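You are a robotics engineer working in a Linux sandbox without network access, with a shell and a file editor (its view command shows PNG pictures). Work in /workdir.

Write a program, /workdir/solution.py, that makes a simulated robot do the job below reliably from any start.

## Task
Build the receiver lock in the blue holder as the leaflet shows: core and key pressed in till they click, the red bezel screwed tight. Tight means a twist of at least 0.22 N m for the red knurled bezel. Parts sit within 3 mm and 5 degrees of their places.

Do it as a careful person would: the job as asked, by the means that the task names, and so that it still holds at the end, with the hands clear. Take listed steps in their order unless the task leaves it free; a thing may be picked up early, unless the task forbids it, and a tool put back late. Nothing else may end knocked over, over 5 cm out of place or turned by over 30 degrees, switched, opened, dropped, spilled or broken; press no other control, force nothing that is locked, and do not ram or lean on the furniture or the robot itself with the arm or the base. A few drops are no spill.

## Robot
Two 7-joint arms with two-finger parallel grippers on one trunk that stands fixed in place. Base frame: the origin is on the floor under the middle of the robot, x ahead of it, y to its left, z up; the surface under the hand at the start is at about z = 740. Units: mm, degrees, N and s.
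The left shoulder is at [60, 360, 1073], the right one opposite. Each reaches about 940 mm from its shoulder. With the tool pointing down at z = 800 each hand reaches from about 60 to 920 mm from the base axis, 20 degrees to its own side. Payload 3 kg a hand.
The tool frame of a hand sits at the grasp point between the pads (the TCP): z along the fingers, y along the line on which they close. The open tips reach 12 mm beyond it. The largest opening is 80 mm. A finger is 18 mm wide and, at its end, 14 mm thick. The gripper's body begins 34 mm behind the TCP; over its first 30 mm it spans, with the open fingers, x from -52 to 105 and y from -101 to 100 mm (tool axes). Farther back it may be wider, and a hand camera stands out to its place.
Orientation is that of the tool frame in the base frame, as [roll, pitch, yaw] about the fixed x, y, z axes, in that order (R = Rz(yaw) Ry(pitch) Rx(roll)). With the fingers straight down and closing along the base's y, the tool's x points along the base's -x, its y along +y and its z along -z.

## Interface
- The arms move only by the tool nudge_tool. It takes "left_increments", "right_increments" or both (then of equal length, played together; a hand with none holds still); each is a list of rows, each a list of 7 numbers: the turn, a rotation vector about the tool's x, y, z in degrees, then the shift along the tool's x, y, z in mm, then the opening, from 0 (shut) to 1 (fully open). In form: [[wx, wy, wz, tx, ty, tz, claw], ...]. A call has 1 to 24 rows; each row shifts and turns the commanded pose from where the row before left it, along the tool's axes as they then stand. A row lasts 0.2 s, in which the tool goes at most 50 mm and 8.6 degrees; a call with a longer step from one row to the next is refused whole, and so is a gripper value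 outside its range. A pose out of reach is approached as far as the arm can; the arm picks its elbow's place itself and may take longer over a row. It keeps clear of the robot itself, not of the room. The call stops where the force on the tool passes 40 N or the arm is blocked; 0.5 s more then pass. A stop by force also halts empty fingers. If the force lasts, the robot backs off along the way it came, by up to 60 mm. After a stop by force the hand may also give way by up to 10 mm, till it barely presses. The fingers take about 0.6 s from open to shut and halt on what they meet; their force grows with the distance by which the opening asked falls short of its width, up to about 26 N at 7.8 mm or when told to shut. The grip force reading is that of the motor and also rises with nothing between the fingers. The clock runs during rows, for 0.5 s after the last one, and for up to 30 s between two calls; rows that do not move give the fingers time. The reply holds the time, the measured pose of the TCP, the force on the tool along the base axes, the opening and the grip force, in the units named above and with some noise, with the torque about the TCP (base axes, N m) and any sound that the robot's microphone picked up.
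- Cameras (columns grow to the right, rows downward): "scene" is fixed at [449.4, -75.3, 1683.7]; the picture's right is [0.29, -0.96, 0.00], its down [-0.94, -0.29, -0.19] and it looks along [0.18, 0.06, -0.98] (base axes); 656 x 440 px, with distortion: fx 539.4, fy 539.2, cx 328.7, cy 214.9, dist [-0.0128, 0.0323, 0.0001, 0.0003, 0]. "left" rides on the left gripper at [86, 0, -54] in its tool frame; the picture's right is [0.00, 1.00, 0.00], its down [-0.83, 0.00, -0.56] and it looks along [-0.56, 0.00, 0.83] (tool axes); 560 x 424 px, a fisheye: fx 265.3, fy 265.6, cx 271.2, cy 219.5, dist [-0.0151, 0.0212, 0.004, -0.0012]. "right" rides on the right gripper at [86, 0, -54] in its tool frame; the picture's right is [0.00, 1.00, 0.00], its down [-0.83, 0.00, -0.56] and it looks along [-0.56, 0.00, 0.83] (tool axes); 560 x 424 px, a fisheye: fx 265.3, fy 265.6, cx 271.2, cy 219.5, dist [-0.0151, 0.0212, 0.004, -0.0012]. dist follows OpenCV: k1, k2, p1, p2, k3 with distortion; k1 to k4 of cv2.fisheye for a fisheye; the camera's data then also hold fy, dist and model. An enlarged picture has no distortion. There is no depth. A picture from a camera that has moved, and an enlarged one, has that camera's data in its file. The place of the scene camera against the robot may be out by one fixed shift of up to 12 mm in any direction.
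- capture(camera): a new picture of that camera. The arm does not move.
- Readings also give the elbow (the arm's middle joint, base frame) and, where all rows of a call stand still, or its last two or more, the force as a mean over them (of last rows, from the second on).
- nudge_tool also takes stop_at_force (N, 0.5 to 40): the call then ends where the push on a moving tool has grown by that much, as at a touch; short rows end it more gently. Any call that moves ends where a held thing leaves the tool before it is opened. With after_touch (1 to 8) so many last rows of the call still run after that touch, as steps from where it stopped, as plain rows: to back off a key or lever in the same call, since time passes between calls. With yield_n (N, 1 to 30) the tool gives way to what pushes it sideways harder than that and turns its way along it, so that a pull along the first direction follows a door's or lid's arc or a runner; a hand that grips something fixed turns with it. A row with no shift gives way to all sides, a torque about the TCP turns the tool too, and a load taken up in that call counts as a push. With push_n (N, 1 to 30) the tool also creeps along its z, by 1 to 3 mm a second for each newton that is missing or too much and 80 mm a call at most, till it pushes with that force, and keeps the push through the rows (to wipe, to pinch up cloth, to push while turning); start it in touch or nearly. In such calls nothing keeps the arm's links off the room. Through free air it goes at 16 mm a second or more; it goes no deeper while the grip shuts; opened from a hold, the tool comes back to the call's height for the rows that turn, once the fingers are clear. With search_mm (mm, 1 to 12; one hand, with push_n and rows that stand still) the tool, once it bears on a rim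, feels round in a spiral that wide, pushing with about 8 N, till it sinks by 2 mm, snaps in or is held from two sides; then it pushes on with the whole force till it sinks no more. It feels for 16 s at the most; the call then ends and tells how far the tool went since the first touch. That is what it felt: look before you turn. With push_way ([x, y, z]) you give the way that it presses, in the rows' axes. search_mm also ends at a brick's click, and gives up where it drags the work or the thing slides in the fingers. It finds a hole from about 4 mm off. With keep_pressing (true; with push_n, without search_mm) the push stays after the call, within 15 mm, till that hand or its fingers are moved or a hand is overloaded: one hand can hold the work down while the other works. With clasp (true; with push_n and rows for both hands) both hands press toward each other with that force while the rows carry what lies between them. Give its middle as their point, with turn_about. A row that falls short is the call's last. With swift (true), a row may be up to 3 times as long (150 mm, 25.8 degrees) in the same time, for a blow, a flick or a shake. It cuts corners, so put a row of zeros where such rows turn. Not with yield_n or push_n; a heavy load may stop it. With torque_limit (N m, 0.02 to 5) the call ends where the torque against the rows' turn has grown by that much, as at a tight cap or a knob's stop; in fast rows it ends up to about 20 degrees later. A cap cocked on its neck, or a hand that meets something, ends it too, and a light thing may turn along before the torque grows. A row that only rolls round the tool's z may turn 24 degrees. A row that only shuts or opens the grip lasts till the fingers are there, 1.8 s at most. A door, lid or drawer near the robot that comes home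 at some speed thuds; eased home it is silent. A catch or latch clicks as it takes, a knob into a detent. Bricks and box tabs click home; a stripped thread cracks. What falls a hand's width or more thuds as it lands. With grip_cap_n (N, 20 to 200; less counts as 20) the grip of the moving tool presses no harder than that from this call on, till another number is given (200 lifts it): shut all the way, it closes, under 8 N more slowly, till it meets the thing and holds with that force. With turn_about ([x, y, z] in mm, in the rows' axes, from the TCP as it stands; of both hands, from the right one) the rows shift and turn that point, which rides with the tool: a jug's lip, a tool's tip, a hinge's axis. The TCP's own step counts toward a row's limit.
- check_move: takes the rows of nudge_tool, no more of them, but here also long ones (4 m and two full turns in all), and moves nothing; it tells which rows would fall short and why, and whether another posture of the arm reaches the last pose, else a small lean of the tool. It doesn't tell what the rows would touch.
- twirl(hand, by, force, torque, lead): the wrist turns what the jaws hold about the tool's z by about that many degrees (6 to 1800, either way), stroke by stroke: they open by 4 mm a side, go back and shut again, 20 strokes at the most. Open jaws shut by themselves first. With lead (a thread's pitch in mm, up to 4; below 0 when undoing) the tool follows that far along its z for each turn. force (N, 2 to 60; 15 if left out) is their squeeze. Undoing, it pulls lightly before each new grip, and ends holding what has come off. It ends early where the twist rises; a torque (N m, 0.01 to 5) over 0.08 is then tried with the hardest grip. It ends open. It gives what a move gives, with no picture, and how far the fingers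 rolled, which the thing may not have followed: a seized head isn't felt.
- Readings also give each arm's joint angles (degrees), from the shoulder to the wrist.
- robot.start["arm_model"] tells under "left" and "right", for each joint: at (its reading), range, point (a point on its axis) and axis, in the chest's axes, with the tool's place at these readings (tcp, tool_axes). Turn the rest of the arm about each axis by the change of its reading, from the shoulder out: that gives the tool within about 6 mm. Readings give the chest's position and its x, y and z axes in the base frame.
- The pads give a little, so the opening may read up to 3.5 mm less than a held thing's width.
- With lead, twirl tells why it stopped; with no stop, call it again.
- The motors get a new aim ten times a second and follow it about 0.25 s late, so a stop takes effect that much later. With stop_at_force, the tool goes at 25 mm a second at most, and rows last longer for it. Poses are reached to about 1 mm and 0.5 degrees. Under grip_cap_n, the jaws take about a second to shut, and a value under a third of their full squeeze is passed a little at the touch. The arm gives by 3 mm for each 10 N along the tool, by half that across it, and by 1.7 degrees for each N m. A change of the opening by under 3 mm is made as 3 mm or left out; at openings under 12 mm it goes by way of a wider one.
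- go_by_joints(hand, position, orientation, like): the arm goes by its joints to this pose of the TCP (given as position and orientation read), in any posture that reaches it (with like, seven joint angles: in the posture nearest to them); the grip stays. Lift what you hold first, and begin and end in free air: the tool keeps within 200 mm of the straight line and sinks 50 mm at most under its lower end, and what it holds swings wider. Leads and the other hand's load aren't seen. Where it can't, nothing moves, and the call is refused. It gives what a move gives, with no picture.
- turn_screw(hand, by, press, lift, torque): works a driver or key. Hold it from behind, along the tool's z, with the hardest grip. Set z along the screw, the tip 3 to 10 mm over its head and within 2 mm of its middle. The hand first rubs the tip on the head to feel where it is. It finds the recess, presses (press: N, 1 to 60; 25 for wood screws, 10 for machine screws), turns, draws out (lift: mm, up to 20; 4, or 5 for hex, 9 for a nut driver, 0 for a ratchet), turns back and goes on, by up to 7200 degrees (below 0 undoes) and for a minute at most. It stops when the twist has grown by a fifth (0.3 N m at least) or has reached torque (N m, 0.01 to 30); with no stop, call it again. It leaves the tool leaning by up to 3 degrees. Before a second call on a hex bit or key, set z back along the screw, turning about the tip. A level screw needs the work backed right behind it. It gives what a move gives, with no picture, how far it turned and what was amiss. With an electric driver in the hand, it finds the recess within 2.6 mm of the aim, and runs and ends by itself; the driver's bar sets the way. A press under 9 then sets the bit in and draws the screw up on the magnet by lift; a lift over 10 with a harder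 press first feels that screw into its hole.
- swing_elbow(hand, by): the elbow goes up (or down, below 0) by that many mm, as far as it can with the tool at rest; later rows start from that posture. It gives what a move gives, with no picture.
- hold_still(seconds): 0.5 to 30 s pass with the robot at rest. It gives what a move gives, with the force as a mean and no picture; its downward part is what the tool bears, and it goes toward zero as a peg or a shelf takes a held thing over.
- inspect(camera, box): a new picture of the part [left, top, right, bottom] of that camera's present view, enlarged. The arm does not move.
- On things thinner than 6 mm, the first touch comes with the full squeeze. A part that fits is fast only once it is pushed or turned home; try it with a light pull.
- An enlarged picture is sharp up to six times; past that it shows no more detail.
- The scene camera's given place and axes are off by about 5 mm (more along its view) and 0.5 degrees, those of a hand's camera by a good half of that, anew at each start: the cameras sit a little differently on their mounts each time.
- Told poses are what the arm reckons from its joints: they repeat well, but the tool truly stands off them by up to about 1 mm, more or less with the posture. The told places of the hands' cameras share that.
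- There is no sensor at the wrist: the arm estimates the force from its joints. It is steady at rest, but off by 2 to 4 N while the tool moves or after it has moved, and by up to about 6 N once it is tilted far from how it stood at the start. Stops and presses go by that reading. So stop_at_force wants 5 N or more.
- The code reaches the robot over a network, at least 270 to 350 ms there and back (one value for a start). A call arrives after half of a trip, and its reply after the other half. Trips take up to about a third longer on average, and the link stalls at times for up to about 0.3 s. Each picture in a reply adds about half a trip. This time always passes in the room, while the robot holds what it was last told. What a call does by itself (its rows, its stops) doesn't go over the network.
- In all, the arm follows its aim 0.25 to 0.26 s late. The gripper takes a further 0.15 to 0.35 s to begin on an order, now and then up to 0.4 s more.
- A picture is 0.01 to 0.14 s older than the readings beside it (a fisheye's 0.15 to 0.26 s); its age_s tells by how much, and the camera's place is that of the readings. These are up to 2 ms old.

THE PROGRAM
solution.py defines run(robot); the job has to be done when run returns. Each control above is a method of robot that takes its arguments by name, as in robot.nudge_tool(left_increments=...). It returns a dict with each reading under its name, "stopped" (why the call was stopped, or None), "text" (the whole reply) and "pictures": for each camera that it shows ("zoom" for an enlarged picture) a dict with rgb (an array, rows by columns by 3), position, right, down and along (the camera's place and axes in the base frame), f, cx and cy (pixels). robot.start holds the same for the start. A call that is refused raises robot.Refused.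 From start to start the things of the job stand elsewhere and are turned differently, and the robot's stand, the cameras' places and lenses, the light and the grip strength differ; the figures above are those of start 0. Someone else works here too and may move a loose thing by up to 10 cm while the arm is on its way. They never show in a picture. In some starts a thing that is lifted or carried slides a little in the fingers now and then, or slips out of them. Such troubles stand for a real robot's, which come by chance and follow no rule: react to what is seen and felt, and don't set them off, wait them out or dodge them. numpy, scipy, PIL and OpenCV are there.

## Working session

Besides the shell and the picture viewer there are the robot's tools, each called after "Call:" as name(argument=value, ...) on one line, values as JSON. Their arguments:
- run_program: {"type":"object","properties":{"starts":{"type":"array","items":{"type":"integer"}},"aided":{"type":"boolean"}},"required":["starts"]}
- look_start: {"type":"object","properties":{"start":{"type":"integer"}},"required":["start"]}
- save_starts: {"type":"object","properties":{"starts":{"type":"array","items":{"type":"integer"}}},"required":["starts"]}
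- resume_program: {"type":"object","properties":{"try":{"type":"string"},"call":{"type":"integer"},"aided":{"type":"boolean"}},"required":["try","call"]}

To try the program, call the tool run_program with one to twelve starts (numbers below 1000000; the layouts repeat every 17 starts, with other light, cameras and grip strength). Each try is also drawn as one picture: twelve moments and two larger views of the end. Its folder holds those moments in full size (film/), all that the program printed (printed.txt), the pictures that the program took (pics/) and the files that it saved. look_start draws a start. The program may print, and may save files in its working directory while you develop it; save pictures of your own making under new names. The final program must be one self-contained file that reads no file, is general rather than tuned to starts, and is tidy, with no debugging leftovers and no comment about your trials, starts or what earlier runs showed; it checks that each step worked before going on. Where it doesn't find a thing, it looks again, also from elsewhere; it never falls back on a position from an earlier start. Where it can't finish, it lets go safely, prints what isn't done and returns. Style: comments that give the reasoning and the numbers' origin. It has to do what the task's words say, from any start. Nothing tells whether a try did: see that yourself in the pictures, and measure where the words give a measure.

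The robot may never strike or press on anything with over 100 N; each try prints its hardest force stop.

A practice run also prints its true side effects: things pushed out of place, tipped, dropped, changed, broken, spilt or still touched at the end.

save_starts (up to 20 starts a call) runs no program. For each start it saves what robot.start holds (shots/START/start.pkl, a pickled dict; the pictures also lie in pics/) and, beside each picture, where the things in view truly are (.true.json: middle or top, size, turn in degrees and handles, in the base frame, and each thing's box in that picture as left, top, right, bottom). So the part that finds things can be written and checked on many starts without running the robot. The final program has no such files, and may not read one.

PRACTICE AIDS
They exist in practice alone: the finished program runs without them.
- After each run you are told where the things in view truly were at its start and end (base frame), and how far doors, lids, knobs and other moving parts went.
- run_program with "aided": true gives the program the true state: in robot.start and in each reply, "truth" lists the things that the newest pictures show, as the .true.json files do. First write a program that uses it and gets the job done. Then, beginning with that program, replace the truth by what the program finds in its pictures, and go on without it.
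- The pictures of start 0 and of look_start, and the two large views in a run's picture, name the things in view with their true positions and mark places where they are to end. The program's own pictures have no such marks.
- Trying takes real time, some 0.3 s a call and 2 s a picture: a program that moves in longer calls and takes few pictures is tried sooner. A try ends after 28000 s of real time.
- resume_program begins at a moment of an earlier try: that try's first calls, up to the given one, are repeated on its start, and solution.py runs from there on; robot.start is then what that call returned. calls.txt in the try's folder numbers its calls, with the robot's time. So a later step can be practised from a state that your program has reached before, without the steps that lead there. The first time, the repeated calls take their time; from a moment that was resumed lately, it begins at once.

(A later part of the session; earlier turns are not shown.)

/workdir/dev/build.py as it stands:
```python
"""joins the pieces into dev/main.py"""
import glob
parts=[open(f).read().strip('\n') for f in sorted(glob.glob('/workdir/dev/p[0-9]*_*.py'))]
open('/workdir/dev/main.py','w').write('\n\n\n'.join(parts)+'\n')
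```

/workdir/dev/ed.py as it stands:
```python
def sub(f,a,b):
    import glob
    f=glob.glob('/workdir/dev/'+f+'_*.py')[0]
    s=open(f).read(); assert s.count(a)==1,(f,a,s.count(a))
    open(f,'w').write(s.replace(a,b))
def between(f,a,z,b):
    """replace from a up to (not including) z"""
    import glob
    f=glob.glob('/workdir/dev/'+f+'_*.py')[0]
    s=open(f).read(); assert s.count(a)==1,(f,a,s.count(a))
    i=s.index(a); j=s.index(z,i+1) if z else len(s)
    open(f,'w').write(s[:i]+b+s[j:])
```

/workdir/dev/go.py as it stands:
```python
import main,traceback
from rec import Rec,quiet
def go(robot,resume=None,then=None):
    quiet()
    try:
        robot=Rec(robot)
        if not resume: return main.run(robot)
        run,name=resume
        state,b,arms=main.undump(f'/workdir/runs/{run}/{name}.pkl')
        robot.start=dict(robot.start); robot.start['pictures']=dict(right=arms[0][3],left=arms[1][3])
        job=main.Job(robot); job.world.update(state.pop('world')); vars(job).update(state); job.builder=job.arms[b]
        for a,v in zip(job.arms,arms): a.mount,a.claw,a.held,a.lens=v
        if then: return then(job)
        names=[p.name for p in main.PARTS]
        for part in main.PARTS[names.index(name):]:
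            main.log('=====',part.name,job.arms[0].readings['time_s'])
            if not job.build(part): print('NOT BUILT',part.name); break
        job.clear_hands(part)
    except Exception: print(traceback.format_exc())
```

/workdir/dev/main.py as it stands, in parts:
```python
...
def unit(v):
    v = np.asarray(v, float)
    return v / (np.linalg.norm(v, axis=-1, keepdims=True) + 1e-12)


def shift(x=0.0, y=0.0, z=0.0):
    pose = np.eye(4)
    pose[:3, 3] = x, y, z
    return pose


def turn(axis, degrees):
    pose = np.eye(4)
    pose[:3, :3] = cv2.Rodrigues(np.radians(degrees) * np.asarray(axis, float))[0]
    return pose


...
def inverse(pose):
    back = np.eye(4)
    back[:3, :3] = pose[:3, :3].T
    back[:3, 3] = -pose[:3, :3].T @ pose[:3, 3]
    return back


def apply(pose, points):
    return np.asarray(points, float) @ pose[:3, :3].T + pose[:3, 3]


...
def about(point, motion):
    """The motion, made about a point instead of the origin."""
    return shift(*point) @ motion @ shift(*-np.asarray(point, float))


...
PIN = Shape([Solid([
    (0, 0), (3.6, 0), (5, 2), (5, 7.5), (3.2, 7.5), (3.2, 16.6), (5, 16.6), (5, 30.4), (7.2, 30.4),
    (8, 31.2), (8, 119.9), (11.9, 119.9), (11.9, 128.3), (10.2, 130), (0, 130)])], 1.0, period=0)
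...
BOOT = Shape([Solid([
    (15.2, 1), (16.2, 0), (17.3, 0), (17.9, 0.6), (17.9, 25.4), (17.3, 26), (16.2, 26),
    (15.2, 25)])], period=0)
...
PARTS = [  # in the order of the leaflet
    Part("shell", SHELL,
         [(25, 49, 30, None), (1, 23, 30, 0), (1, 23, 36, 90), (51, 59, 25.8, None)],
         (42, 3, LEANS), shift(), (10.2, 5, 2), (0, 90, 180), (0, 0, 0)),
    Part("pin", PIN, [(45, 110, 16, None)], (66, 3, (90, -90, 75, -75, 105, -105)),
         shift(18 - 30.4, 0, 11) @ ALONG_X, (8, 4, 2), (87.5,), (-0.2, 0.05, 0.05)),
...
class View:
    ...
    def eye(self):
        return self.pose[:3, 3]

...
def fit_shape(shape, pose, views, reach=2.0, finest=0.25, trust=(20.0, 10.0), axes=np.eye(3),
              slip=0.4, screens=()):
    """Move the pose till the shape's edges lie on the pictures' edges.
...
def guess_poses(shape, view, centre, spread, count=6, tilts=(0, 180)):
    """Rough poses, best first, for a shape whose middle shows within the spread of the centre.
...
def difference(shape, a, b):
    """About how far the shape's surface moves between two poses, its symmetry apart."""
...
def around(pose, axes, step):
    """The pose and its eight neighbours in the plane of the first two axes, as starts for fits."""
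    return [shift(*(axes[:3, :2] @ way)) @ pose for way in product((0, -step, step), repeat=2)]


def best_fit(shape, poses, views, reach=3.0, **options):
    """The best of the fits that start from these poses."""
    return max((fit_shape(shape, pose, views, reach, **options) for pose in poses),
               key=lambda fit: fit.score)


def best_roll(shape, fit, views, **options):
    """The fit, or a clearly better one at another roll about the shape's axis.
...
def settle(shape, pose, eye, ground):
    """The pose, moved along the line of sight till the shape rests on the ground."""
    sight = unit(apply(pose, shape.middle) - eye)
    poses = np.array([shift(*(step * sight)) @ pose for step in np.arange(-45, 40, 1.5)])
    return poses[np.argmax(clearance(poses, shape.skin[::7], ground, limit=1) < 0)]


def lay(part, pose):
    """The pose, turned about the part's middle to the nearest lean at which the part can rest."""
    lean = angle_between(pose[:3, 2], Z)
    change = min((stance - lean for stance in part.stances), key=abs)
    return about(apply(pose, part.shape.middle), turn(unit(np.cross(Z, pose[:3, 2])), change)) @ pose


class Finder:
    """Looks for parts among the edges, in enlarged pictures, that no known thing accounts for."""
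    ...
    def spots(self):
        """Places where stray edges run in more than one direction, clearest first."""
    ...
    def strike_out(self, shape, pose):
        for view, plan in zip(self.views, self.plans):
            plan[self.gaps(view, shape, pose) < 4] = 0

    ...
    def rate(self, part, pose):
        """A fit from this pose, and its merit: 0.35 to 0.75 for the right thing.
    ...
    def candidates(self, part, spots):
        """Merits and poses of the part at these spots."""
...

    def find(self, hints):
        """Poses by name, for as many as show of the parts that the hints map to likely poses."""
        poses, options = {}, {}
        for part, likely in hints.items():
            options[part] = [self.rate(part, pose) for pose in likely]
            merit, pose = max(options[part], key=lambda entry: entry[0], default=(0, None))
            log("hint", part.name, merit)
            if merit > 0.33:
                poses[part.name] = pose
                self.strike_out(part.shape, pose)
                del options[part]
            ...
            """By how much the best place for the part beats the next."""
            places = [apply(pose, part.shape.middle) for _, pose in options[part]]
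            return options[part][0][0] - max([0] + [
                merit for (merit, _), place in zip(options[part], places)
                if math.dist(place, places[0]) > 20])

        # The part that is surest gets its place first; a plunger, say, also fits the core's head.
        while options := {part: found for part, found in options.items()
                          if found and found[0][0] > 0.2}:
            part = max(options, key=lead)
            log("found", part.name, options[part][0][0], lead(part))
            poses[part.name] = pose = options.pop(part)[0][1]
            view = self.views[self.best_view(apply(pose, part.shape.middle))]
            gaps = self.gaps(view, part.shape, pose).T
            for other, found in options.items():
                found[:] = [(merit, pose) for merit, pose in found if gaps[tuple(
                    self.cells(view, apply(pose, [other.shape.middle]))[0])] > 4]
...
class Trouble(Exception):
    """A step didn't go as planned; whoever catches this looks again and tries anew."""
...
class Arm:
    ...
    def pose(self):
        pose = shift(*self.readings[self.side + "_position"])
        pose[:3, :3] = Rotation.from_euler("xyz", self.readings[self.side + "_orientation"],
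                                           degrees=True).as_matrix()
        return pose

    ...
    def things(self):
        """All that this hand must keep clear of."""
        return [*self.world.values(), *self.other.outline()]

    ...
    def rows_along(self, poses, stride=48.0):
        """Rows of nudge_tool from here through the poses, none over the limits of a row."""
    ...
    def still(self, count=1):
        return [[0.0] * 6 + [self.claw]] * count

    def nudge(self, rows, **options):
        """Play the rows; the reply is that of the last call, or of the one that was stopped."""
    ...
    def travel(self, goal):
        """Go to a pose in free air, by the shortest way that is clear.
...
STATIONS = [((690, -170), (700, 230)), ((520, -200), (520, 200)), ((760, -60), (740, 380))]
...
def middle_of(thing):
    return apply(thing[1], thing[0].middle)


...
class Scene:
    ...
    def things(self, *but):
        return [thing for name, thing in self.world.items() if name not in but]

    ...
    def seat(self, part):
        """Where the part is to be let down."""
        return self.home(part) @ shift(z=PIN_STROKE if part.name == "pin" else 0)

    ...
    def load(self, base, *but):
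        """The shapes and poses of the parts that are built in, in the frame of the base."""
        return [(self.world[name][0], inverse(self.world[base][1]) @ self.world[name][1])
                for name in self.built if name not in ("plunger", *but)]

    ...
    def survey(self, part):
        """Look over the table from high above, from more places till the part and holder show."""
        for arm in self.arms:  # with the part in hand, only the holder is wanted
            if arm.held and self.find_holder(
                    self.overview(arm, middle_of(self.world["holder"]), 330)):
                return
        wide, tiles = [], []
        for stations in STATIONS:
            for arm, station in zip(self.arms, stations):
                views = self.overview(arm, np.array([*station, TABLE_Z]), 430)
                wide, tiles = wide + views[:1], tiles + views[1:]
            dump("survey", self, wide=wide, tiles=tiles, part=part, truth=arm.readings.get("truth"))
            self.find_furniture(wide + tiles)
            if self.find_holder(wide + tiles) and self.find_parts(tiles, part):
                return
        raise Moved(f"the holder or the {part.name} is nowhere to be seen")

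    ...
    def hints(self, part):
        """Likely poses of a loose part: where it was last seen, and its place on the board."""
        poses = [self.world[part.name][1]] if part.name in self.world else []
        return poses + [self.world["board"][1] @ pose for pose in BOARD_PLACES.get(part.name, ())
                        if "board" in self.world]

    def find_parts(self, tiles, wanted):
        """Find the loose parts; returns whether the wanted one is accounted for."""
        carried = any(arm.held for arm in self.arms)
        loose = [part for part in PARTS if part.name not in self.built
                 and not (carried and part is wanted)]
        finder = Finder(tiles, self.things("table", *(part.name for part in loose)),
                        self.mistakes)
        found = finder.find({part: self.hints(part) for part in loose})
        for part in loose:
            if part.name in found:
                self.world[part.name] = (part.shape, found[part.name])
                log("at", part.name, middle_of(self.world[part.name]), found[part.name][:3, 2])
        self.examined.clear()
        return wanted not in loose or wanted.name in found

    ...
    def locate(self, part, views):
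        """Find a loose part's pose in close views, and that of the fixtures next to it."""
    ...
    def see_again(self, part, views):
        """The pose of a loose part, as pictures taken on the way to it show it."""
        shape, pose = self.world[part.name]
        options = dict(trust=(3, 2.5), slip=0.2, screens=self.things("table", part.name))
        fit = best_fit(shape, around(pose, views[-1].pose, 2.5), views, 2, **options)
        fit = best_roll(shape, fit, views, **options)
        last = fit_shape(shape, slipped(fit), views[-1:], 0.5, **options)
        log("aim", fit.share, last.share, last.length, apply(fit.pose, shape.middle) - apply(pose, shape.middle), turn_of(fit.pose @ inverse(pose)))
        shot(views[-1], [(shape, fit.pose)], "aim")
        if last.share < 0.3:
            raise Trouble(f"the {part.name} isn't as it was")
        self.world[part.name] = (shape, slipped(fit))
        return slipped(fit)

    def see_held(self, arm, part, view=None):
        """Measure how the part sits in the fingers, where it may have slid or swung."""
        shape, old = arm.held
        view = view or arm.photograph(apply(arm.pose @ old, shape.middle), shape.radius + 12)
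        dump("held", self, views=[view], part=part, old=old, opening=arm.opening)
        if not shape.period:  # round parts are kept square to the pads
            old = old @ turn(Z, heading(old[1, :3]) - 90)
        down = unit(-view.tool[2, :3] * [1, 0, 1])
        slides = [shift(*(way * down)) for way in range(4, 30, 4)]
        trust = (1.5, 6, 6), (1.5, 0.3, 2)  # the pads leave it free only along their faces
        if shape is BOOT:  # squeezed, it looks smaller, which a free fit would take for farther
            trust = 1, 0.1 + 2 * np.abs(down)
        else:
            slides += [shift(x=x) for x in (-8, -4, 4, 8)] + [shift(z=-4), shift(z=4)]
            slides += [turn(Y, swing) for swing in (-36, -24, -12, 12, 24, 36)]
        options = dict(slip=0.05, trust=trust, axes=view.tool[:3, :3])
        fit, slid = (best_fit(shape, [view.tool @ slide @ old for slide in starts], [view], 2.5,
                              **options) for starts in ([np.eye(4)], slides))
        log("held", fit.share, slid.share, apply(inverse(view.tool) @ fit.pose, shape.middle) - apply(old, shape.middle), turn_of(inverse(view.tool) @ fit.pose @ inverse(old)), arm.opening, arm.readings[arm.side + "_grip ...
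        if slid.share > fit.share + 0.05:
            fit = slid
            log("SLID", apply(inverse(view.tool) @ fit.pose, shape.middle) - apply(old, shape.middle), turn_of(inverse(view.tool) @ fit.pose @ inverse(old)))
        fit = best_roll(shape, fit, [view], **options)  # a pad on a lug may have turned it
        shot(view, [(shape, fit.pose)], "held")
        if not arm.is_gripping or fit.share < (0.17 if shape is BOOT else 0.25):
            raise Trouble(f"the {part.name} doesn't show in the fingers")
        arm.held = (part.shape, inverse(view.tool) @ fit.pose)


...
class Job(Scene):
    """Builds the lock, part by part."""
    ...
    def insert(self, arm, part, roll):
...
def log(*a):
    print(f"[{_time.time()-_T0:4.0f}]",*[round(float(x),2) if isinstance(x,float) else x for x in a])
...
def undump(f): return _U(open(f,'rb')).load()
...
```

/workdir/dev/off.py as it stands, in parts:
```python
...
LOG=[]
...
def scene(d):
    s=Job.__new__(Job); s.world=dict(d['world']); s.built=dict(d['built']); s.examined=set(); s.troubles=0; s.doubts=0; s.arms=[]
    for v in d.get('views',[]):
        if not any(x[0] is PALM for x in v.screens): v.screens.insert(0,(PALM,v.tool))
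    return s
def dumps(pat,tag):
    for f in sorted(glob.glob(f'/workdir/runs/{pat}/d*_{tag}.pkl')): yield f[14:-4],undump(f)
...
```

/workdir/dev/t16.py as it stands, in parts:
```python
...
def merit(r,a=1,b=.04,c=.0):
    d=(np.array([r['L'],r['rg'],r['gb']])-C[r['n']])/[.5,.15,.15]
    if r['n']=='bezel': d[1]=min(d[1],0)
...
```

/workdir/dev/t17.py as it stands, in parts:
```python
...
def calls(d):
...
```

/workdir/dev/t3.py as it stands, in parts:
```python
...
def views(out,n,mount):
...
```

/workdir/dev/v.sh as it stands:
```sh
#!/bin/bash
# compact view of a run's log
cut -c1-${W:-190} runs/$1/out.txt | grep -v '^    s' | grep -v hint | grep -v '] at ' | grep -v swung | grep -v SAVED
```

View /workdir/tmp/m.png

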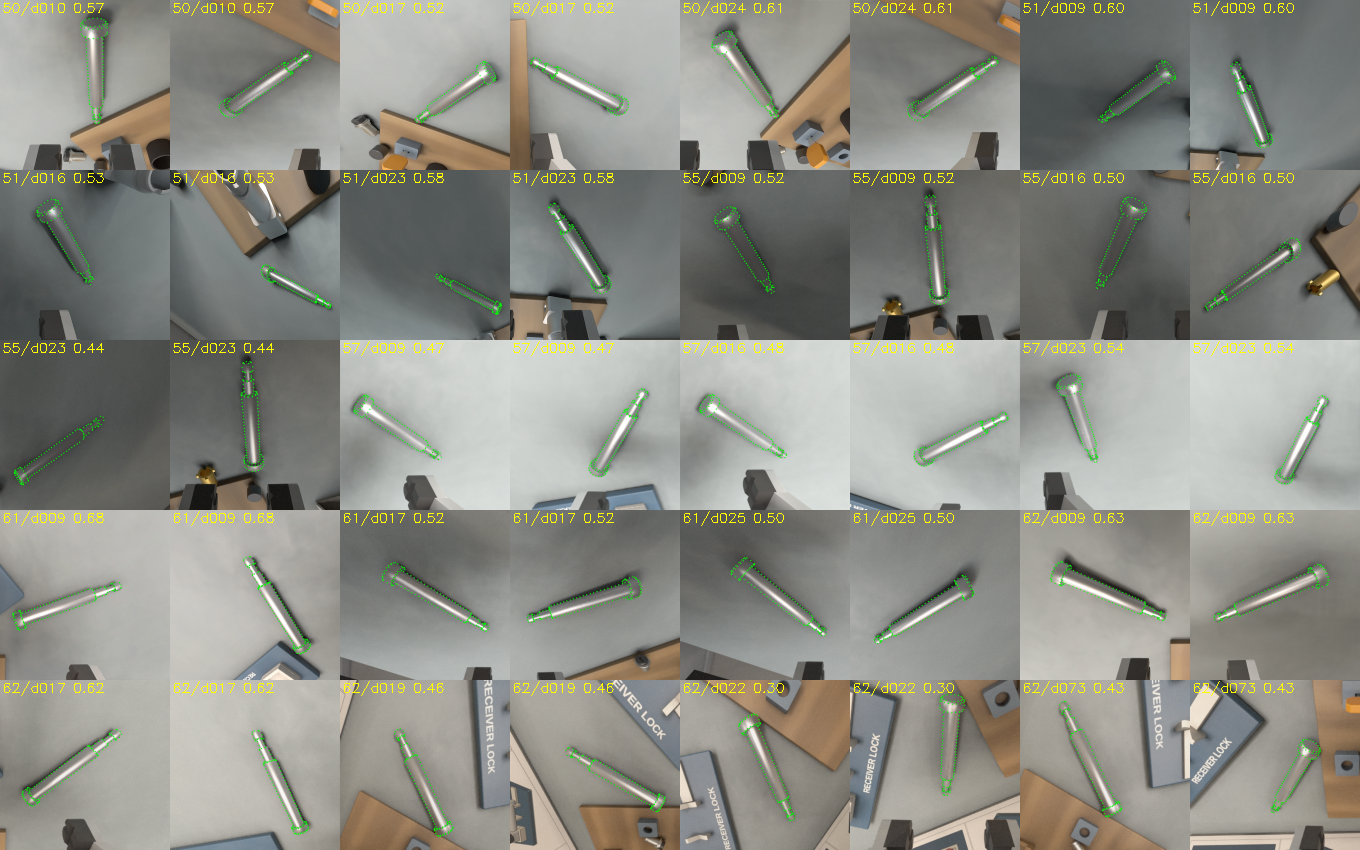

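```bash
cd /workdir/dev; cat > e8.py <<'E'
from ed import *
between('p7','''        poses = self.hints(part)
        for view in views:''','''        log("examined"''','''        poses = [hint for hint in self.hints(part)
                 if math.dist(apply(hint, shape.middle), middle) < 30]
        # The pin is seen from farther off than the others, where a pixel is 0.4 mm.
        options = dict(screens=screens, finest=0.6 if shape is PIN else 0.25)
        for view in views:  # one view leaves the distance open; the part rests on something
            guesses = guess_poses(shape, view, middle, max(12, shape.radius / 3), 3)
            fits = [fit_shape(shape, guess, [view], 3, 1, screens=screens).pose
                    for guess in (pose, *guesses)]
            poses += guesses + [settle(shape, rough, view.eye, ground)
                                for rough in fits + [lay(part, fit) for fit in fits]]
        fit = best_fit(shape, poses, views, **options)
        level = unit(np.cross(Z, fit.pose[:3, 2]))
        tilted = [about(apply(fit.pose, shape.middle), turn(level, a)) @ fit.pose for a in (-4, 4)]
        fit = best_fit(shape, around(fit.pose, views[-1].pose, 2) + tilted, views, 1.5, **options)
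        fit = best_roll(shape, fit, views, **options)
''')
E
python3 e8.py; python3 build.py; cat > t43.py <<'E'
from off import *
import pickle,time
R=pickle.load(open('/workdir/tmp/pinref.pkl','rb')); part=PARTS[1]; rnd=np.random.default_rng(1)
for name,ref in R.items():
    d=undump('/workdir/runs/'+name+'.pkl'); out=[]
    for k in range(3):
        s=scene(d); s.mistakes=[]; m=apply(ref,PIN.middle); t=time.time()
        if 'true' in d or k: s.world['pin']=(PIN,shift(*rnd.normal(0,(4,4,3)))@about(m,turn(Z,rnd.normal(0,4)+180*(k==2))@turn(X,rnd.normal(0,5)))@ref@shift(z=rnd.normal(0,6)))
        LOG.clear()
        try: s.locate(part,d['views']); p=s.world['pin'][1]; e=inverse(ref)@p; out.append('%.2f d%4.1f'%([l for l in LOG if l[0]=='examined'][0][2],difference(PIN,ref,p)))
        except Moved: out.append('%.2f MOVED'%[l for l in LOG if l[0]=='examined'][0][2])
    print(name[9:16],out,round(time.time()-t,1))
E
python3 t43.py
```

```text
50/d010 ['0.56 d 0.8', '0.56 d 0.8', '0.56 d 0.8'] 1.1
50/d017 ['0.27 MOVED', '0.31 MOVED', '0.44 d 0.7'] 1.2
50/d024 ['0.60 d 0.6', '0.60 d 0.6', '0.45 MOVED'] 1.1
51/d009 ['0.59 d 0.3', '0.59 d 0.3', '0.59 d 0.3'] 1.0
51/d016 ['0.51 d 0.4', '0.51 d 0.4', '0.52 d 0.4'] 1.0
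51/d023 ['0.58 d 0.2', '0.58 d 0.2', '0.58 d 0.2'] 1.0
55/d009 ['0.51 d 0.4', '0.51 d 0.4', '0.51 d 0.4'] 1.1
55/d016 ['0.49 d 0.5', '0.49 d 0.5', '0.49 d 0.5'] 1.2
55/d023 ['0.30 d 9.0', '0.43 d 0.5', '0.43 d 0.5'] 1.1
57/d009 ['0.46 d 0.6', '0.47 d 0.6', '0.46 d 0.6'] 1.3
57/d016 ['0.30 d 3.4', '0.47 d 1.0', '0.34 d 4.4'] 1.1
57/d023 ['0.53 d 0.9', '0.48 d 0.7', '0.43 d 4.9'] 1.2
61/d009 ['0.67 d 0.8', '0.67 d 0.8', '0.49 d 1.9'] 1.3
61/d017 ['0.39 d 3.7', '0.51 d 0.7', '0.37 d 3.8'] 1.3
61/d025 ['0.52 d 1.2', '0.52 d 1.3', '0.52 d 1.2'] 1.2
62/d009 ['0.62 d 0.2', '0.62 d 0.2', '0.62 d 0.2'] 1.1
62/d017 ['0.60 d 0.3', '0.60 d 0.3', '0.54 d 0.7'] 1.1
62/d019 ['0.45 d 0.6', '0.45 d 0.6', '0.36 d 2.8'] 1.3
62/d022 ['0.24 MOVED', '0.25 MOVED', '0.29 d 2.9'] 1.4
62/d073 ['0.42 d 0.6', '0.38 d 2.4', '0.40 d 1.6'] 1.4
```

```bash
cd /workdir/dev; cat > t44.py <<'E'
from off import *
import pickle,time
R=pickle.load(open('/workdir/tmp/pinref.pkl','rb')); part=PARTS[1]
for name,d in dumps('029_*','x_survey'):
    run,n=name.split('/d'); ref=[v for k,v in R.items() if k.startswith(run) and int(k.split('/d')[1][:3])>int(n[:3])][0]
    s=scene(d); t=time.time()
    loose=[p for p in PARTS if p.name not in s.built]
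    F=Finder(d['tiles'],s.things('table',*(p.name for p in loose)),[])
    m,p=F.rate(part,ref)
    for q in loose:
        if q is not part and q.name in s.world: F.strike_out(*s.world[q.name])
    sp=F.spots(); C=sorted(F.candidates(part,sp),key=lambda e:-e[0])
    print(name[9:16],'true %.2f'%m,round(difference(PIN,p,ref),1),'spots',len(sp),'nearest',round(min(np.linalg.norm((x-apply(ref,PIN.middle))[:2]) for x in sp)),[(round(float(m),2),int(difference(PIN,p,ref))) for m,p in C[:5]],round(time.time()-t,1))
E
python3 t44.py
```

```text
50/d008 true 0.45 2.4 spots 13 nearest 36 [(0.3, 16), (0.3, 5), (0.29, 17), (0.24, 168), (0.21, 149)] 4.6
50/d015 true 0.36 3.3 spots 3 nearest 38 [(0.46, 8), (0.45, 7), (0.27, 163), (0.25, 151), (0.24, 153)] 1.5
50/d022 true 0.44 2.1 spots 12 nearest 36 [(0.35, 7), (0.34, 7), (0.28, 16), (0.23, 151), (0.23, 150)] 3.3
51/d007 true 0.37 5.9 spots 11 nearest 57 [(0.35, 6), (0.23, 14), (0.21, 10), (0.15, 153), (0.14, 146)] 3.2
51/d014 true 0.45 3.6 spots 7 nearest 57 [(0.35, 3), (0.33, 18), (0.22, 149), (0.1, 12), (0.06, 285)] 2.4
51/d021 true 0.37 6.0 spots 10 nearest 54 [(0.37, 7), (0.23, 11), (0.18, 353), (0.16, 597), (0.15, 741)] 3.2
55/d007 true 0.40 5.0 spots 22 nearest 60 [(0.26, 11), (0.26, 11), (0.21, 632), (0.18, 369), (0.15, 147)] 5.5
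55/d014 true 0.34 1.9 spots 25 nearest 59 [(0.35, 1), (0.25, 11), (0.19, 365), (0.18, 267), (0.17, 685)] 5.4
55/d021 true 0.35 10.4 spots 20 nearest 59 [(0.27, 674), (0.25, 674), (0.24, 674), (0.22, 13), (0.21, 13)] 4.3
57/d007 true 0.44 8.2 spots 14 nearest 53 [(0.42, 13), (0.36, 7), (0.21, 176), (0.18, 145), (0.1, 506)] 3.5
57/d014 true 0.31 4.5 spots 21 nearest 52 [(0.31, 11), (0.27, 8), (0.17, 376), (0.11, 335), (0.1, 284)] 4.7
57/d021 true 0.39 3.2 spots 25 nearest 29 [(0.3, 8), (0.26, 15), (0.18, 388), (0.18, 388), (0.17, 386)] 5.1
61/d007 true 0.60 2.4 spots 11 nearest 58 [(0.37, 8), (0.36, 8), (0.25, 148), (0.23, 146), (0.19, 15)] 2.7
61/d015 true 0.30 3.1 spots 11 nearest 62 [(0.29, 3), (0.16, 148), (0.05, 322), (0.03, 179), (0.02, 271)] 2.7
61/d023 true 0.35 2.6 spots 8 nearest 57 [(0.36, 5), (0.36, 2), (0.24, 151), (0.19, 148), (0.03, 142)] 2.1
62/d007 true 0.36 3.1 spots 8 nearest 58 [(0.43, 6), (0.41, 8), (0.21, 144), (0.19, 155), (0.1, 538)] 2.2
62/d015 true 0.45 5.8 spots 10 nearest 56 [(0.32, 11), (0.29, 7), (0.2, 156), (0.14, 152), (0.12, 604)] 2.5
```

```bash
cd /workdir/dev; cat > e9.py <<'E'
from ed import *
sub('p7','''        fit = best_fit(shape, poses, views, **options)
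''','''        fit = best_fit(shape, poses, views, **options)
        for step in (6, 3):  # on round metal, a gleam's borders may have been taken for the outline
            laid = settle(shape, lay(part, fit.pose), middle + 300 * Z, ground)
            fit = best_fit(shape, [fit.pose, *around(laid, np.eye(4), step)], views, **options)
''')
E
python3 e9.py; python3 build.py; python3 t43.py
```

```text
50/d010 ['0.56 d 0.8', '0.57 d 0.8', '0.57 d 0.8'] 1.8
50/d017 ['0.51 d 0.3', '0.51 d 0.2', '0.51 d 0.2'] 1.7
50/d024 ['0.60 d 0.6', '0.60 d 0.6', '0.60 d 0.6'] 1.6
51/d009 ['0.59 d 0.3', '0.59 d 0.3', '0.59 d 0.3'] 1.6
51/d016 ['0.51 d 0.5', '0.51 d 0.5', '0.51 d 0.4'] 1.6
51/d023 ['0.58 d 0.2', '0.58 d 0.2', '0.58 d 0.2'] 2.1
55/d009 ['0.51 d 0.4', '0.51 d 0.4', '0.51 d 0.4'] 2.1
55/d016 ['0.49 d 0.5', '0.49 d 0.5', '0.49 d 0.5'] 2.0
55/d023 ['0.43 d 0.5', '0.43 d 0.5', '0.43 d 0.5'] 1.8
57/d009 ['0.46 d 0.6', '0.47 d 0.6', '0.46 d 0.6'] 1.9
57/d016 ['0.47 d 1.0', '0.47 d 1.0', '0.47 d 1.0'] 1.9
57/d023 ['0.53 d 0.9', '0.53 d 0.9', '0.34 d 8.0'] 1.8
61/d009 ['0.67 d 0.8', '0.67 d 0.8', '0.67 d 0.8'] 2.0
61/d017 ['0.51 d 0.7', '0.51 d 0.7', '0.51 d 0.8'] 1.9
61/d025 ['0.52 d 1.2', '0.52 d 1.3', '0.52 d 1.2'] 2.0
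62/d009 ['0.62 d 0.2', '0.62 d 0.2', '0.62 d 0.2'] 1.9
62/d017 ['0.60 d 0.3', '0.60 d 0.3', '0.60 d 0.3'] 2.2
62/d019 ['0.45 d 0.6', '0.45 d 0.6', '0.45 d 0.6'] 2.1
62/d022 ['0.40 d 1.4', '0.40 d 1.4', '0.40 d 1.4'] 2.0
62/d073 ['0.42 d 0.6', '0.42 d 0.6', '0.42 d 0.6'] 2.1
```

```bash
cd /workdir/dev; cat > t45.py <<'E'
from off import *
import pickle,time
R=pickle.load(open('/workdir/tmp/pinref.pkl','rb')); part=PARTS[1]
for name,d in dumps('029_*','x_aim'):
    run,n=name.split('/d'); ref=[v for k,v in R.items() if k.startswith(run) and int(k.split('/d')[1][:3])<int(n[:3])][-1]
    s=scene(d); s.world['pin']=(PIN,ref); LOG.clear()
    try: p=s.see_again(part,d['views']); r=round(difference(PIN,p,ref),1)
    except Trouble: r='TROUBLE'
    l=[l for l in LOG if l[0]=='aim'][0]
    print(name[9:16],len(d['views']),'%.2f %.2f %d'%l[1:4],r,end=' | ' if len(d['views'])==1 else '\n')
E
python3 t45.py; cat > t46.py <<'E'
from off import *
import time,re
n=0
for pat in sys.argv[1:]:
  for name,d in dumps(pat,'examine'):
    s=scene(d); s.mistakes=[]; part=d['part']; LOG.clear()
    if not d['truth']: continue
    c=np.array(d['truth'][0][0]); prior=middle_of(s.world[part.name])
    try: s.locate(part,d['views']); m=middle_of(s.world[part.name]); e=np.linalg.norm(m-c); ok=True
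    except Moved: e=np.linalg.norm(prior-c); ok=False
    sh=[l for l in LOG if l[0]=='examined'][0][2]; n+=1
    if (ok and (e>3 or sh<.4)) or not ok: print(name,part.name,'share %.2f'%sh,'ok' if ok else 'MOVED','err %.1f'%e,flush=True)
print(n,'checked')
E
(python3 t46.py '027_*' > ../tmp/a.txt &  python3 t46.py '028_*' > ../tmp/b.txt; wait); cat ../tmp/a.txt ../tmp/b.txt
```

```text
50/d012 1 0.67 0.67 417 0.8 | 50/d014 2 0.64 0.62 358 1.0
50/d019 1 0.66 0.66 417 0.7 | 50/d021 2 0.64 0.62 364 0.6
50/d026 1 0.54 0.54 417 0.8 | 50/d028 2 0.55 0.57 413 0.7
51/d011 1 0.62 0.62 417 0.7 | 51/d013 2 0.62 0.62 410 0.4
51/d018 1 0.58 0.58 417 0.9 | 51/d020 2 0.59 0.61 365 0.7
51/d025 1 0.61 0.61 417 0.4 | 51/d027 2 0.61 0.61 366 0.8
55/d011 1 0.61 0.61 417 1.3 | 55/d013 2 0.60 0.59 414 0.5
55/d018 1 0.57 0.57 416 1.1 | 55/d020 2 0.59 0.63 355 1.8
55/d025 1 0.61 0.61 417 1.4 | 55/d027 2 0.60 0.60 414 0.7
57/d011 1 0.58 0.58 417 1.4 | 57/d013 2 0.57 0.58 356 1.3
57/d018 1 0.51 0.51 418 0.6 | 57/d020 2 0.53 0.56 416 0.9
57/d025 1 0.57 0.57 417 1.8 | 57/d027 2 0.57 0.58 358 1.4
61/d011 1 0.36 0.36 427 1.8 | 61/d013 2 0.38 0.42 363 1.3
61/d019 1 0.34 0.34 339 0.9 | 61/d021 2 0.37 0.41 311 0.9
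61/d027 1 0.38 0.38 429 1.0 | 61/d029 2 0.38 0.38 412 0.8
62/d011 1 0.53 0.53 338 0.7 | 62/d013 2 0.53 0.55 310 1.0
62/d019 1 0.37 0.37 431 0.8 | 62/d021 2 0.41 0.45 403 0.5
027_start55/d050_examine boot share 0.17 MOVED err 49.8
027_start55/d064_examine boot share 0.50 MOVED err 49.8
027_start56/d033_examine plunger share 0.12 MOVED err 82.7
79 checked
028_start53/d028_examine plunger share 0.23 MOVED err 66.1
028_start62/d022_examine pin share 0.40 ok err 1.1
028_start64/d067_examine boot share 0.01 MOVED err 270.5
028_start64/d073_examine boot share 0.13 MOVED err 60.6
85 checked
```

```bash
cd /workdir/dev; cat > e10.py <<'E'
from ed import *
sub('p7','''        if last.share < 0.3:
''','''        if last.share < (0.2 if shape is PIN else 0.3):
''')
sub('p7','''(0.17 if shape is BOOT else 0.25)''','''(0.17 if shape in (PIN, BOOT) else 0.25)''')
sub('p7','''        for stations in STATIONS:
''','''        for stations, least in zip(STATIONS, (0.2, 0.2, 0.1)):  # at last, faint hopes count too
''')
sub('p7','self.find_parts(tiles, part):','self.find_parts(tiles, part, least):')
sub('p7','def find_parts(self, tiles, wanted):','def find_parts(self, tiles, wanted, least):')
sub('p7','for part in loose})\n','for part in loose}, least)\n')
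sub('p4','''    def find(self, hints):
        """Poses by name, for as many as show of the parts that the hints map to likely poses."""
''','''    def find(self, hints, least):
        """Poses by name, of the parts that show with at least that merit.

        The hints map the parts that are wanted to their likely poses.
        """
''')
sub('p4','found[0][0] > 0.2}','found[0][0] > least}')
E
python3 e10.py; python3 build.py; cd ..; W=150 dev/v.sh 028_start57 | sed -n '/===== bezel/,/===== key/p' | grep -v "holder\|lock \|found\|fixtures\|near " | head -24;  W=150 dev/v.sh 028_start61 | sed -n '/===== bezel/,$p' | grep -v "holder\|lock \|found\|fixtures\|near \|truly\|aim\|advance" | head -80
```

```text
[ 897] ===== bezel 566.2
[ 908] truly [([635.0, 129.0, 756.0], 0, 10.0)]
[ 910] examined bezel 0.64 [635.43 129.13 756.79] [0.01 0.01 1.  ]
[ 910] advance [  8.39 203.83 -60.55] 0.97
[ 916] truly [([601.0, 130.0, 775.0], 3, -90.0)]
[ 918] examined key 0.5 [602.03 130.21 774.11] [0.06 0.01 1.  ]
[ 918] pick bezel left 0.01 46 [ 0.   0.  15.5] [ 0.  0. -1.]
[ 923] aim 0.56 0.56 233.85 [-0.17  0.52  0.06] [ 0.17 -2.32  0.04]
[ 927] aim 0.56 0.63 28.4 [-0.13  0.3   0.06] [ 0.25 -0.13  0.03]
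[ 935] closed 0 35.5 24.8 [ 2.1  1.1 -1. ]
[ 940] held 0.48 0.56 [-0.11  0.28 -1.59] [-1.21  2.55  0.46] 35.5 24.8
[ 940] SLID [-0.26  0.3  -1.54] [-1.13  2.63  0.66]
[ 940] seating 0.01 2.65
bezel: no clear way for the left hand
[ 943] TROUBLE [([635.0, 131.0, 787.0], 1, 10.0)]
[ 949] held 0.73 0.72 [-0.21 -0.01  0.17] [-0.05  0.01  0.04] 35.5 24.7
[ 949] seating 0.15 2.67
[ 952] call nudge_tool left 615.8 thud stopped in row 7 (left hand): the held thing left the tool; the commanded pose is now the measured one
bezel: stopped in row 7 (left hand): the held thing left the tool; the commanded pose is now the measured one
[ 953] TROUBLE [([463.0, 13.0, 748.0], 180, -130.0)]
[1002] truly [([463.0, 13.0, 748.0], 180, -130.0)]
[1005] examined bezel 0.63 [463.1   13.07 747.94] [-0.   -0.01 -1.  ]
[1005] advance [-123.24   42.91  -54.04] 179.63
[1009] pick bezel left 0.31 46 [-0.01  0.    0.05] [ 0. -0.  1.]
[1037] ===== bezel 677.7
[1044] examined bezel 0.77 [822.15  41.06 757.28] [0. 0. 1.]
[1045] pick bezel left 0.98 41.0 [-0.14  0.61 14.17] [ 0.05 -0.2  -0.98]
[1066] closed 0 34.2 43.7 [0.3 0.5 0.3]
[1068] call nudge_tool left 711.9 None stopped in row 6 (left hand): the held thing left the tool; the commanded pose is now the measured one
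bezel: stopped in row 6 (left hand): the held thing left the tool; the commanded pose is now the measured one
[1069] TROUBLE [([822.0, 41.0, 756.0], 0, -171.0)]
[1111] examined bezel 0.79 [822.    40.11 756.75] [0. 0. 1.]
[1112] pick bezel left 1.17 41.0 [-0.25  0.58 14.17] [ 0.08 -0.19 -0.98]
[1127] closed 0 35.1 43.7 [1.1 0.8 0.1]
[1132] held 0.79 0.28 [-0.11  0.07 -0.08] [-0.05  0.01  0.16] 35.1 44.1
[1132] seating 0.25 11.92
[1132] set down bezel [529.95   0.12 754.72] [-0.03 -0.2  -0.98] -11.92
[1163] examined bezel 0.82 [530.9    1.16 748.32] [0. 0. 1.]
[1164] pick bezel right 0.07 46 [ 0.   0.  15.5] [ 0.  0. -1.]
[1178] closed 0 34.9 43.6 [0.1 0.  1.8]
[1182] held 0.71 0.71 [-0.34  0.01 -0.07] [ 0.12 -0.03 -0.01] 34.9 43.3
[1183] seating 0.03 0.11
[1188] held 0.12 0.67 [-0.7  -0.03  0.67] [-0.72  2.56  0.48] 33.6 44.0
[1188] SLID [-1.23  0.03 10.35] [-0.24  1.65  0.12]
bezel: the bezel has slid
[1189] TROUBLE [([694.0, -80.0, 872.0], 2, 130.0)]
[1190] held 0.77 0.75 [ 0.23  0.04 -0.3 ] [ 0.06  0.06 -0.07] 33.6 44.0
[1190] seating 0.35 1.67
[1199] held 0.73 0.46 [-0.43 -0.07  0.44] [ 0.08 -0.09 -0.15] 33.6 44.1
[1212] held 0.74 0.36 [ 0.36  0.03 -0.36] [-0.02  0.07 -0.1 ] 33.6 43.8
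[1223] lined up [-0.68 -0.38  2.2 ] [ 0.15 -0.47 -0.36] [ 1.4 -0.2  0.8]
[1229] call nudge_tool right 849.9 None stopped in row 13 (right hand): the held thing left the tool; the commanded pose is now the measured one
bezel: stopped in row 13 (right hand): the held thing left the tool; the commanded pose is now the measured one
[1231] TROUBLE [([695.0, -79.0, 821.0], 0, -111.0)]
[1234] call nudge_tool right 851.5 None stopped in row 3 (right hand): the held thing left the tool; the commanded pose is now the measured one
[1235] held 0.23 0.75 [-0.2   0.03 -1.99] [ 0.64 -4.08  0.54] 0.0 34.1
[1235] SLID [ 0.66  0.07 10.88] [ 0.18 -0.01  3.16]
bezel: the bezel doesn't show in the fingers
[1236] TROUBLE [([694.0, -79.0, 821.0], 0, -111.0)]
[1243] review 0.79 301.43 [-0.12 -0.18  3.84] [-0.32  0.25  3.42] [0.8, 0.79, 0.79, 0.79, 0.22, 0.1, 0.11, 0.15, 0.08] [([694.0, -79.0, 821.0], 0, -11
[1361] twirl 0.15 700.0 6 [ 0.04 -0.38 -1.51] [0.4 0.  1.4] 54.4
[1459] call twirl right 972.9 None the twist at the wrist rose to the torque asked for
[1459] twirl 0.15 354.0 5 [ 0.14  0.02 -3.31] [-1.1  0.7  0.4] 54.6
[1494] call twirl right 987.4 None the twist at the wrist rose to the torque asked for
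[1494] twirl 0.33 18.0 2 [ 0.24 -0.28 -3.51] [-0.7  0.   0.7] 52.5
[1501] review 0.79 292.99 [-0.09 -0.25  0.13] [-0.16  0.09  1.6 ] [0.79, 0.79, 0.18, 0.13, 0.13, 0.15, 0.15, 0.07, 0.08] [([695.0, -79.0, 817.0], 0, -
[1501] ===== key 992.2
[1515] examined key 0.5 [700.97  78.32 775.61] [0.07 0.   1.  ]
[1516] pick key left 0.04 15.8 [ 0.  0. 47.] [ 0.  0. -1.]
[1534] closed 0 6.1 44.1 [-0.9  1.9  1.1]
[1538] held 0.16 0.57 [0.29 0.02 1.21] [0.03 3.73 0.33] 4.6 44.3
[1538] SLID [ 0.38  0.14 21.24] [-0.35 -4.77  1.46]
[1538] seating 0.55 4.6
[1546] held 0.56 0.6 [ 0.62  0.31 -1.76] [-0.59 -2.13 -0.58] 4.6 44.0
[1563] held 0.59 0.5 [-0.28 -0.01 -1.34] [ 0.23 -0.66 -0.66] 4.6 43.9
[1589] lined up [0.39 0.04 2.2 ] [0.02 0.13 0.15] [-0.3  0.4  0.8]
[1604] lowered 4 [ 0.75 -0.47  4.59] [1.1 1.4 4. ]
[1604] press 876.0 [1.1 1.4 4. ] 0
[1611] press 875.1 [0.7 1.9 4.7] 0
[1616] press 874.2 [-0.1  1.5  5.7] 0
[1622] press 871.4 [1.2 2.5 5.6] 0
[1627] press 870.6 [0.7 1.4 5.1] 0
[1633] call nudge_tool left 1060.9 snap None
[1633] press 868.8 [1.6 1.4 5. ] 1
[1639] press 868.4 [1.4 0.8 5.7] 1
[1645] press 868.3 [1.7 1.9 8.8] 1
[1650] press 868.3 [ 0.9  1.3 10.2] 1
[1650] pressed [ 0.75 -0.77 -3.11] [ 0.9  1.3 10.2]
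key: the left hand fell 32 mm short
[1661] TROUBLE [([694.0, -79.0, 833.0], 3, -51.0)]
[1669] review 0.54 126.06 [0.55 0.46 0.19] [ 0.42 -2.75  0.03] [0.53, 0.53, 0.24, 0.24, 0.05, 0.05, 0.05, 0.05, 0.04, 0.02, 0.08] [([694.0, -79.0, 833
```

```bash
cd /workdir/dev; python3 - <<'E'
from t17 import *
L=calls('/workdir/runs/028_start61')
np.set_printoptions(precision=1,suppress=True,linewidth=220)
for i,(n,k,o) in enumerate(L):
    if isinstance(o,dict) and 1063<o.get('time_s',0)<1080:
        r=k.get('left_increments')
        print(i,n[:6],o['time_s'],np.array(o['left_position']),np.array(o['left_orientation']),o['left_opening'],np.array(o['left_wrist_force']),np.array(o['left_joint angles']),(len(r),np.array(r[0][:7])) if r else '',str(o['stopped'])[:38])
        if i==470: print(o['text'][-400:])
E
python3 - <<'E'
import sys; sys.path.insert(0,'/workdir/dev')
from t17 import *
print(calls('/workdir/runs/028_start61')[0][2]['arm_model']['left']['range'])
E
```

```text
473 nudge_ 1064.2 [699.1 -85.  868.3] [-178.8   -7.3  129. ] 4.6 [1.7 1.9 8.8] [ 35.5  71.   -1.2  33.1   0.3  83.3 -16. ] (4, array([ 0. ,  0. ,  0. , -0.1,  0. ,  0.5,  0. ])) None
474 nudge_ 1065.8 [699.2 -85.  868.3] [-178.7   -7.3  129. ] 4.6 [ 0.9  1.3 10.2] [ 35.4  71.1  -1.2  32.9   0.4  83.3 -16. ] (4, array([ 0. ,  0. ,  0. , -0.1,  0. ,  0.5,  0. ])) None
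475 nudge_ 1067.0 [699.2 -85.  868.3] [-178.7   -7.2  129. ] 4.6 [1.  1.  8.6] [ 35.4  71.1  -1.2  32.9   0.4  83.4 -16. ] (2, array([ 0. ,  0. ,  0. ,  0.2, -0. , -1.8,  0. ])) None
476 nudge_ 1069.0 [699.2 -84.9 868.3] [-178.7   -7.3  129. ] 13.7 [1.2 0.8 2.1] [ 35.4  71.   -1.2  33.1   0.4  83.3 -16. ] (2, array([0. , 0. , 0. , 0. , 0. , 0. , 0.2])) None
477 nudge_ 1070.1 [699.9 -85.4 881.6] [-178.6   -7.2  129. ] 13.7 [ 1.2  0.7 -1. ] [ 35.4  74.   -1.3  25.6   0.6  87.7 -16.1] (3, array([  0. ,   0. ,   0. ,   0. ,   0. , -22.5,   0.2])) None
479 nudge_ 1072.0 [699.4 -85.6 890.6] [-178.7   -7.2  129. ] 13.7 [-0.7  1.7 -0.2] [ 35.4  73.8  -1.3  24.7   0.6  88.8 -16. ] (9, array([ 0. ,  0. ,  0. ,  0. , -0. , -5. ,  0.2])) None
480 nudge_ 1074.9 [699.2  64.2 989.3] [-178.6   -7.3  129. ] 13.7 [0.5 0.9 0.2] [ 27.1  37.1  -2.5  75.3  -0.5  74.8 -25.7] (6, array([0. , 0. , 0. , 0. , 0. , 0. , 0.2])) None
481 go_by_ 1077.6 [ 705.  -140.6  922.1] [-179.9   14.9 -179.9] 13.7 [-0.2  2.2 -0.2] [ 39.9  54.4  -0.8  60.  -10.8  54.5  45.1]  None
[[-164.0, 164.0], [-99.0, 99.0], [-164.0, 164.0], [6.0, 174.0], [-164.0, 164.0], [-33.0, 179.0], [-209.0, 119.0]]
```

```bash
cd /workdir/dev; cat > faults2.py <<'E'
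"""dev only: drop parts on the way to the lock, to exercise the search and the regrips"""
import main,random,numpy as np
from main import *
def inject(robot,p=0.6):
    rnd=random.Random(sum(robot.start['right_position'])+float(robot.start['pictures']['left']['rgb'].mean()))
    todo={q.name for q in PARTS if rnd.random()<p}|{'pin'}
    print('FAULTS',todo)
    real=main.Job.line_up
    def line_up(self,arm,part,roll):
        if part.name in todo:
            goal=shift(z=part.mouth+45)@self.seat(part)@roll@inverse(arm.held[1])
            way=(goal-arm.pose)[:3,3]; f=rnd.uniform(.1,.95)
            try:
                arm.travel(shift(*(f*way+(1-f)*25*Z))@arm.pose)
                todo.discard(part.name); print('FAULT drop',part.name,arm.pose[:3,3].round())
                arm.claw=min(1,(arm.opening+12)/80)
                arm.nudge(arm.rows_along([shift(*(10*unit(way)))@arm.pose],5)+arm.still(3))
            except Trouble: pass
            if part.name not in todo: raise Trouble('dropped')
        return real(self,arm,part,roll)
    main.Job.line_up=line_up
E
cat > ../solution.py <<'E'
import sys; sys.path.insert(0,'/workdir/dev')
from go import go
import faults2
def run(robot):
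    from rec import quiet
    faults2.inject(robot); go(robot)
E
```

```text
(no output)
```

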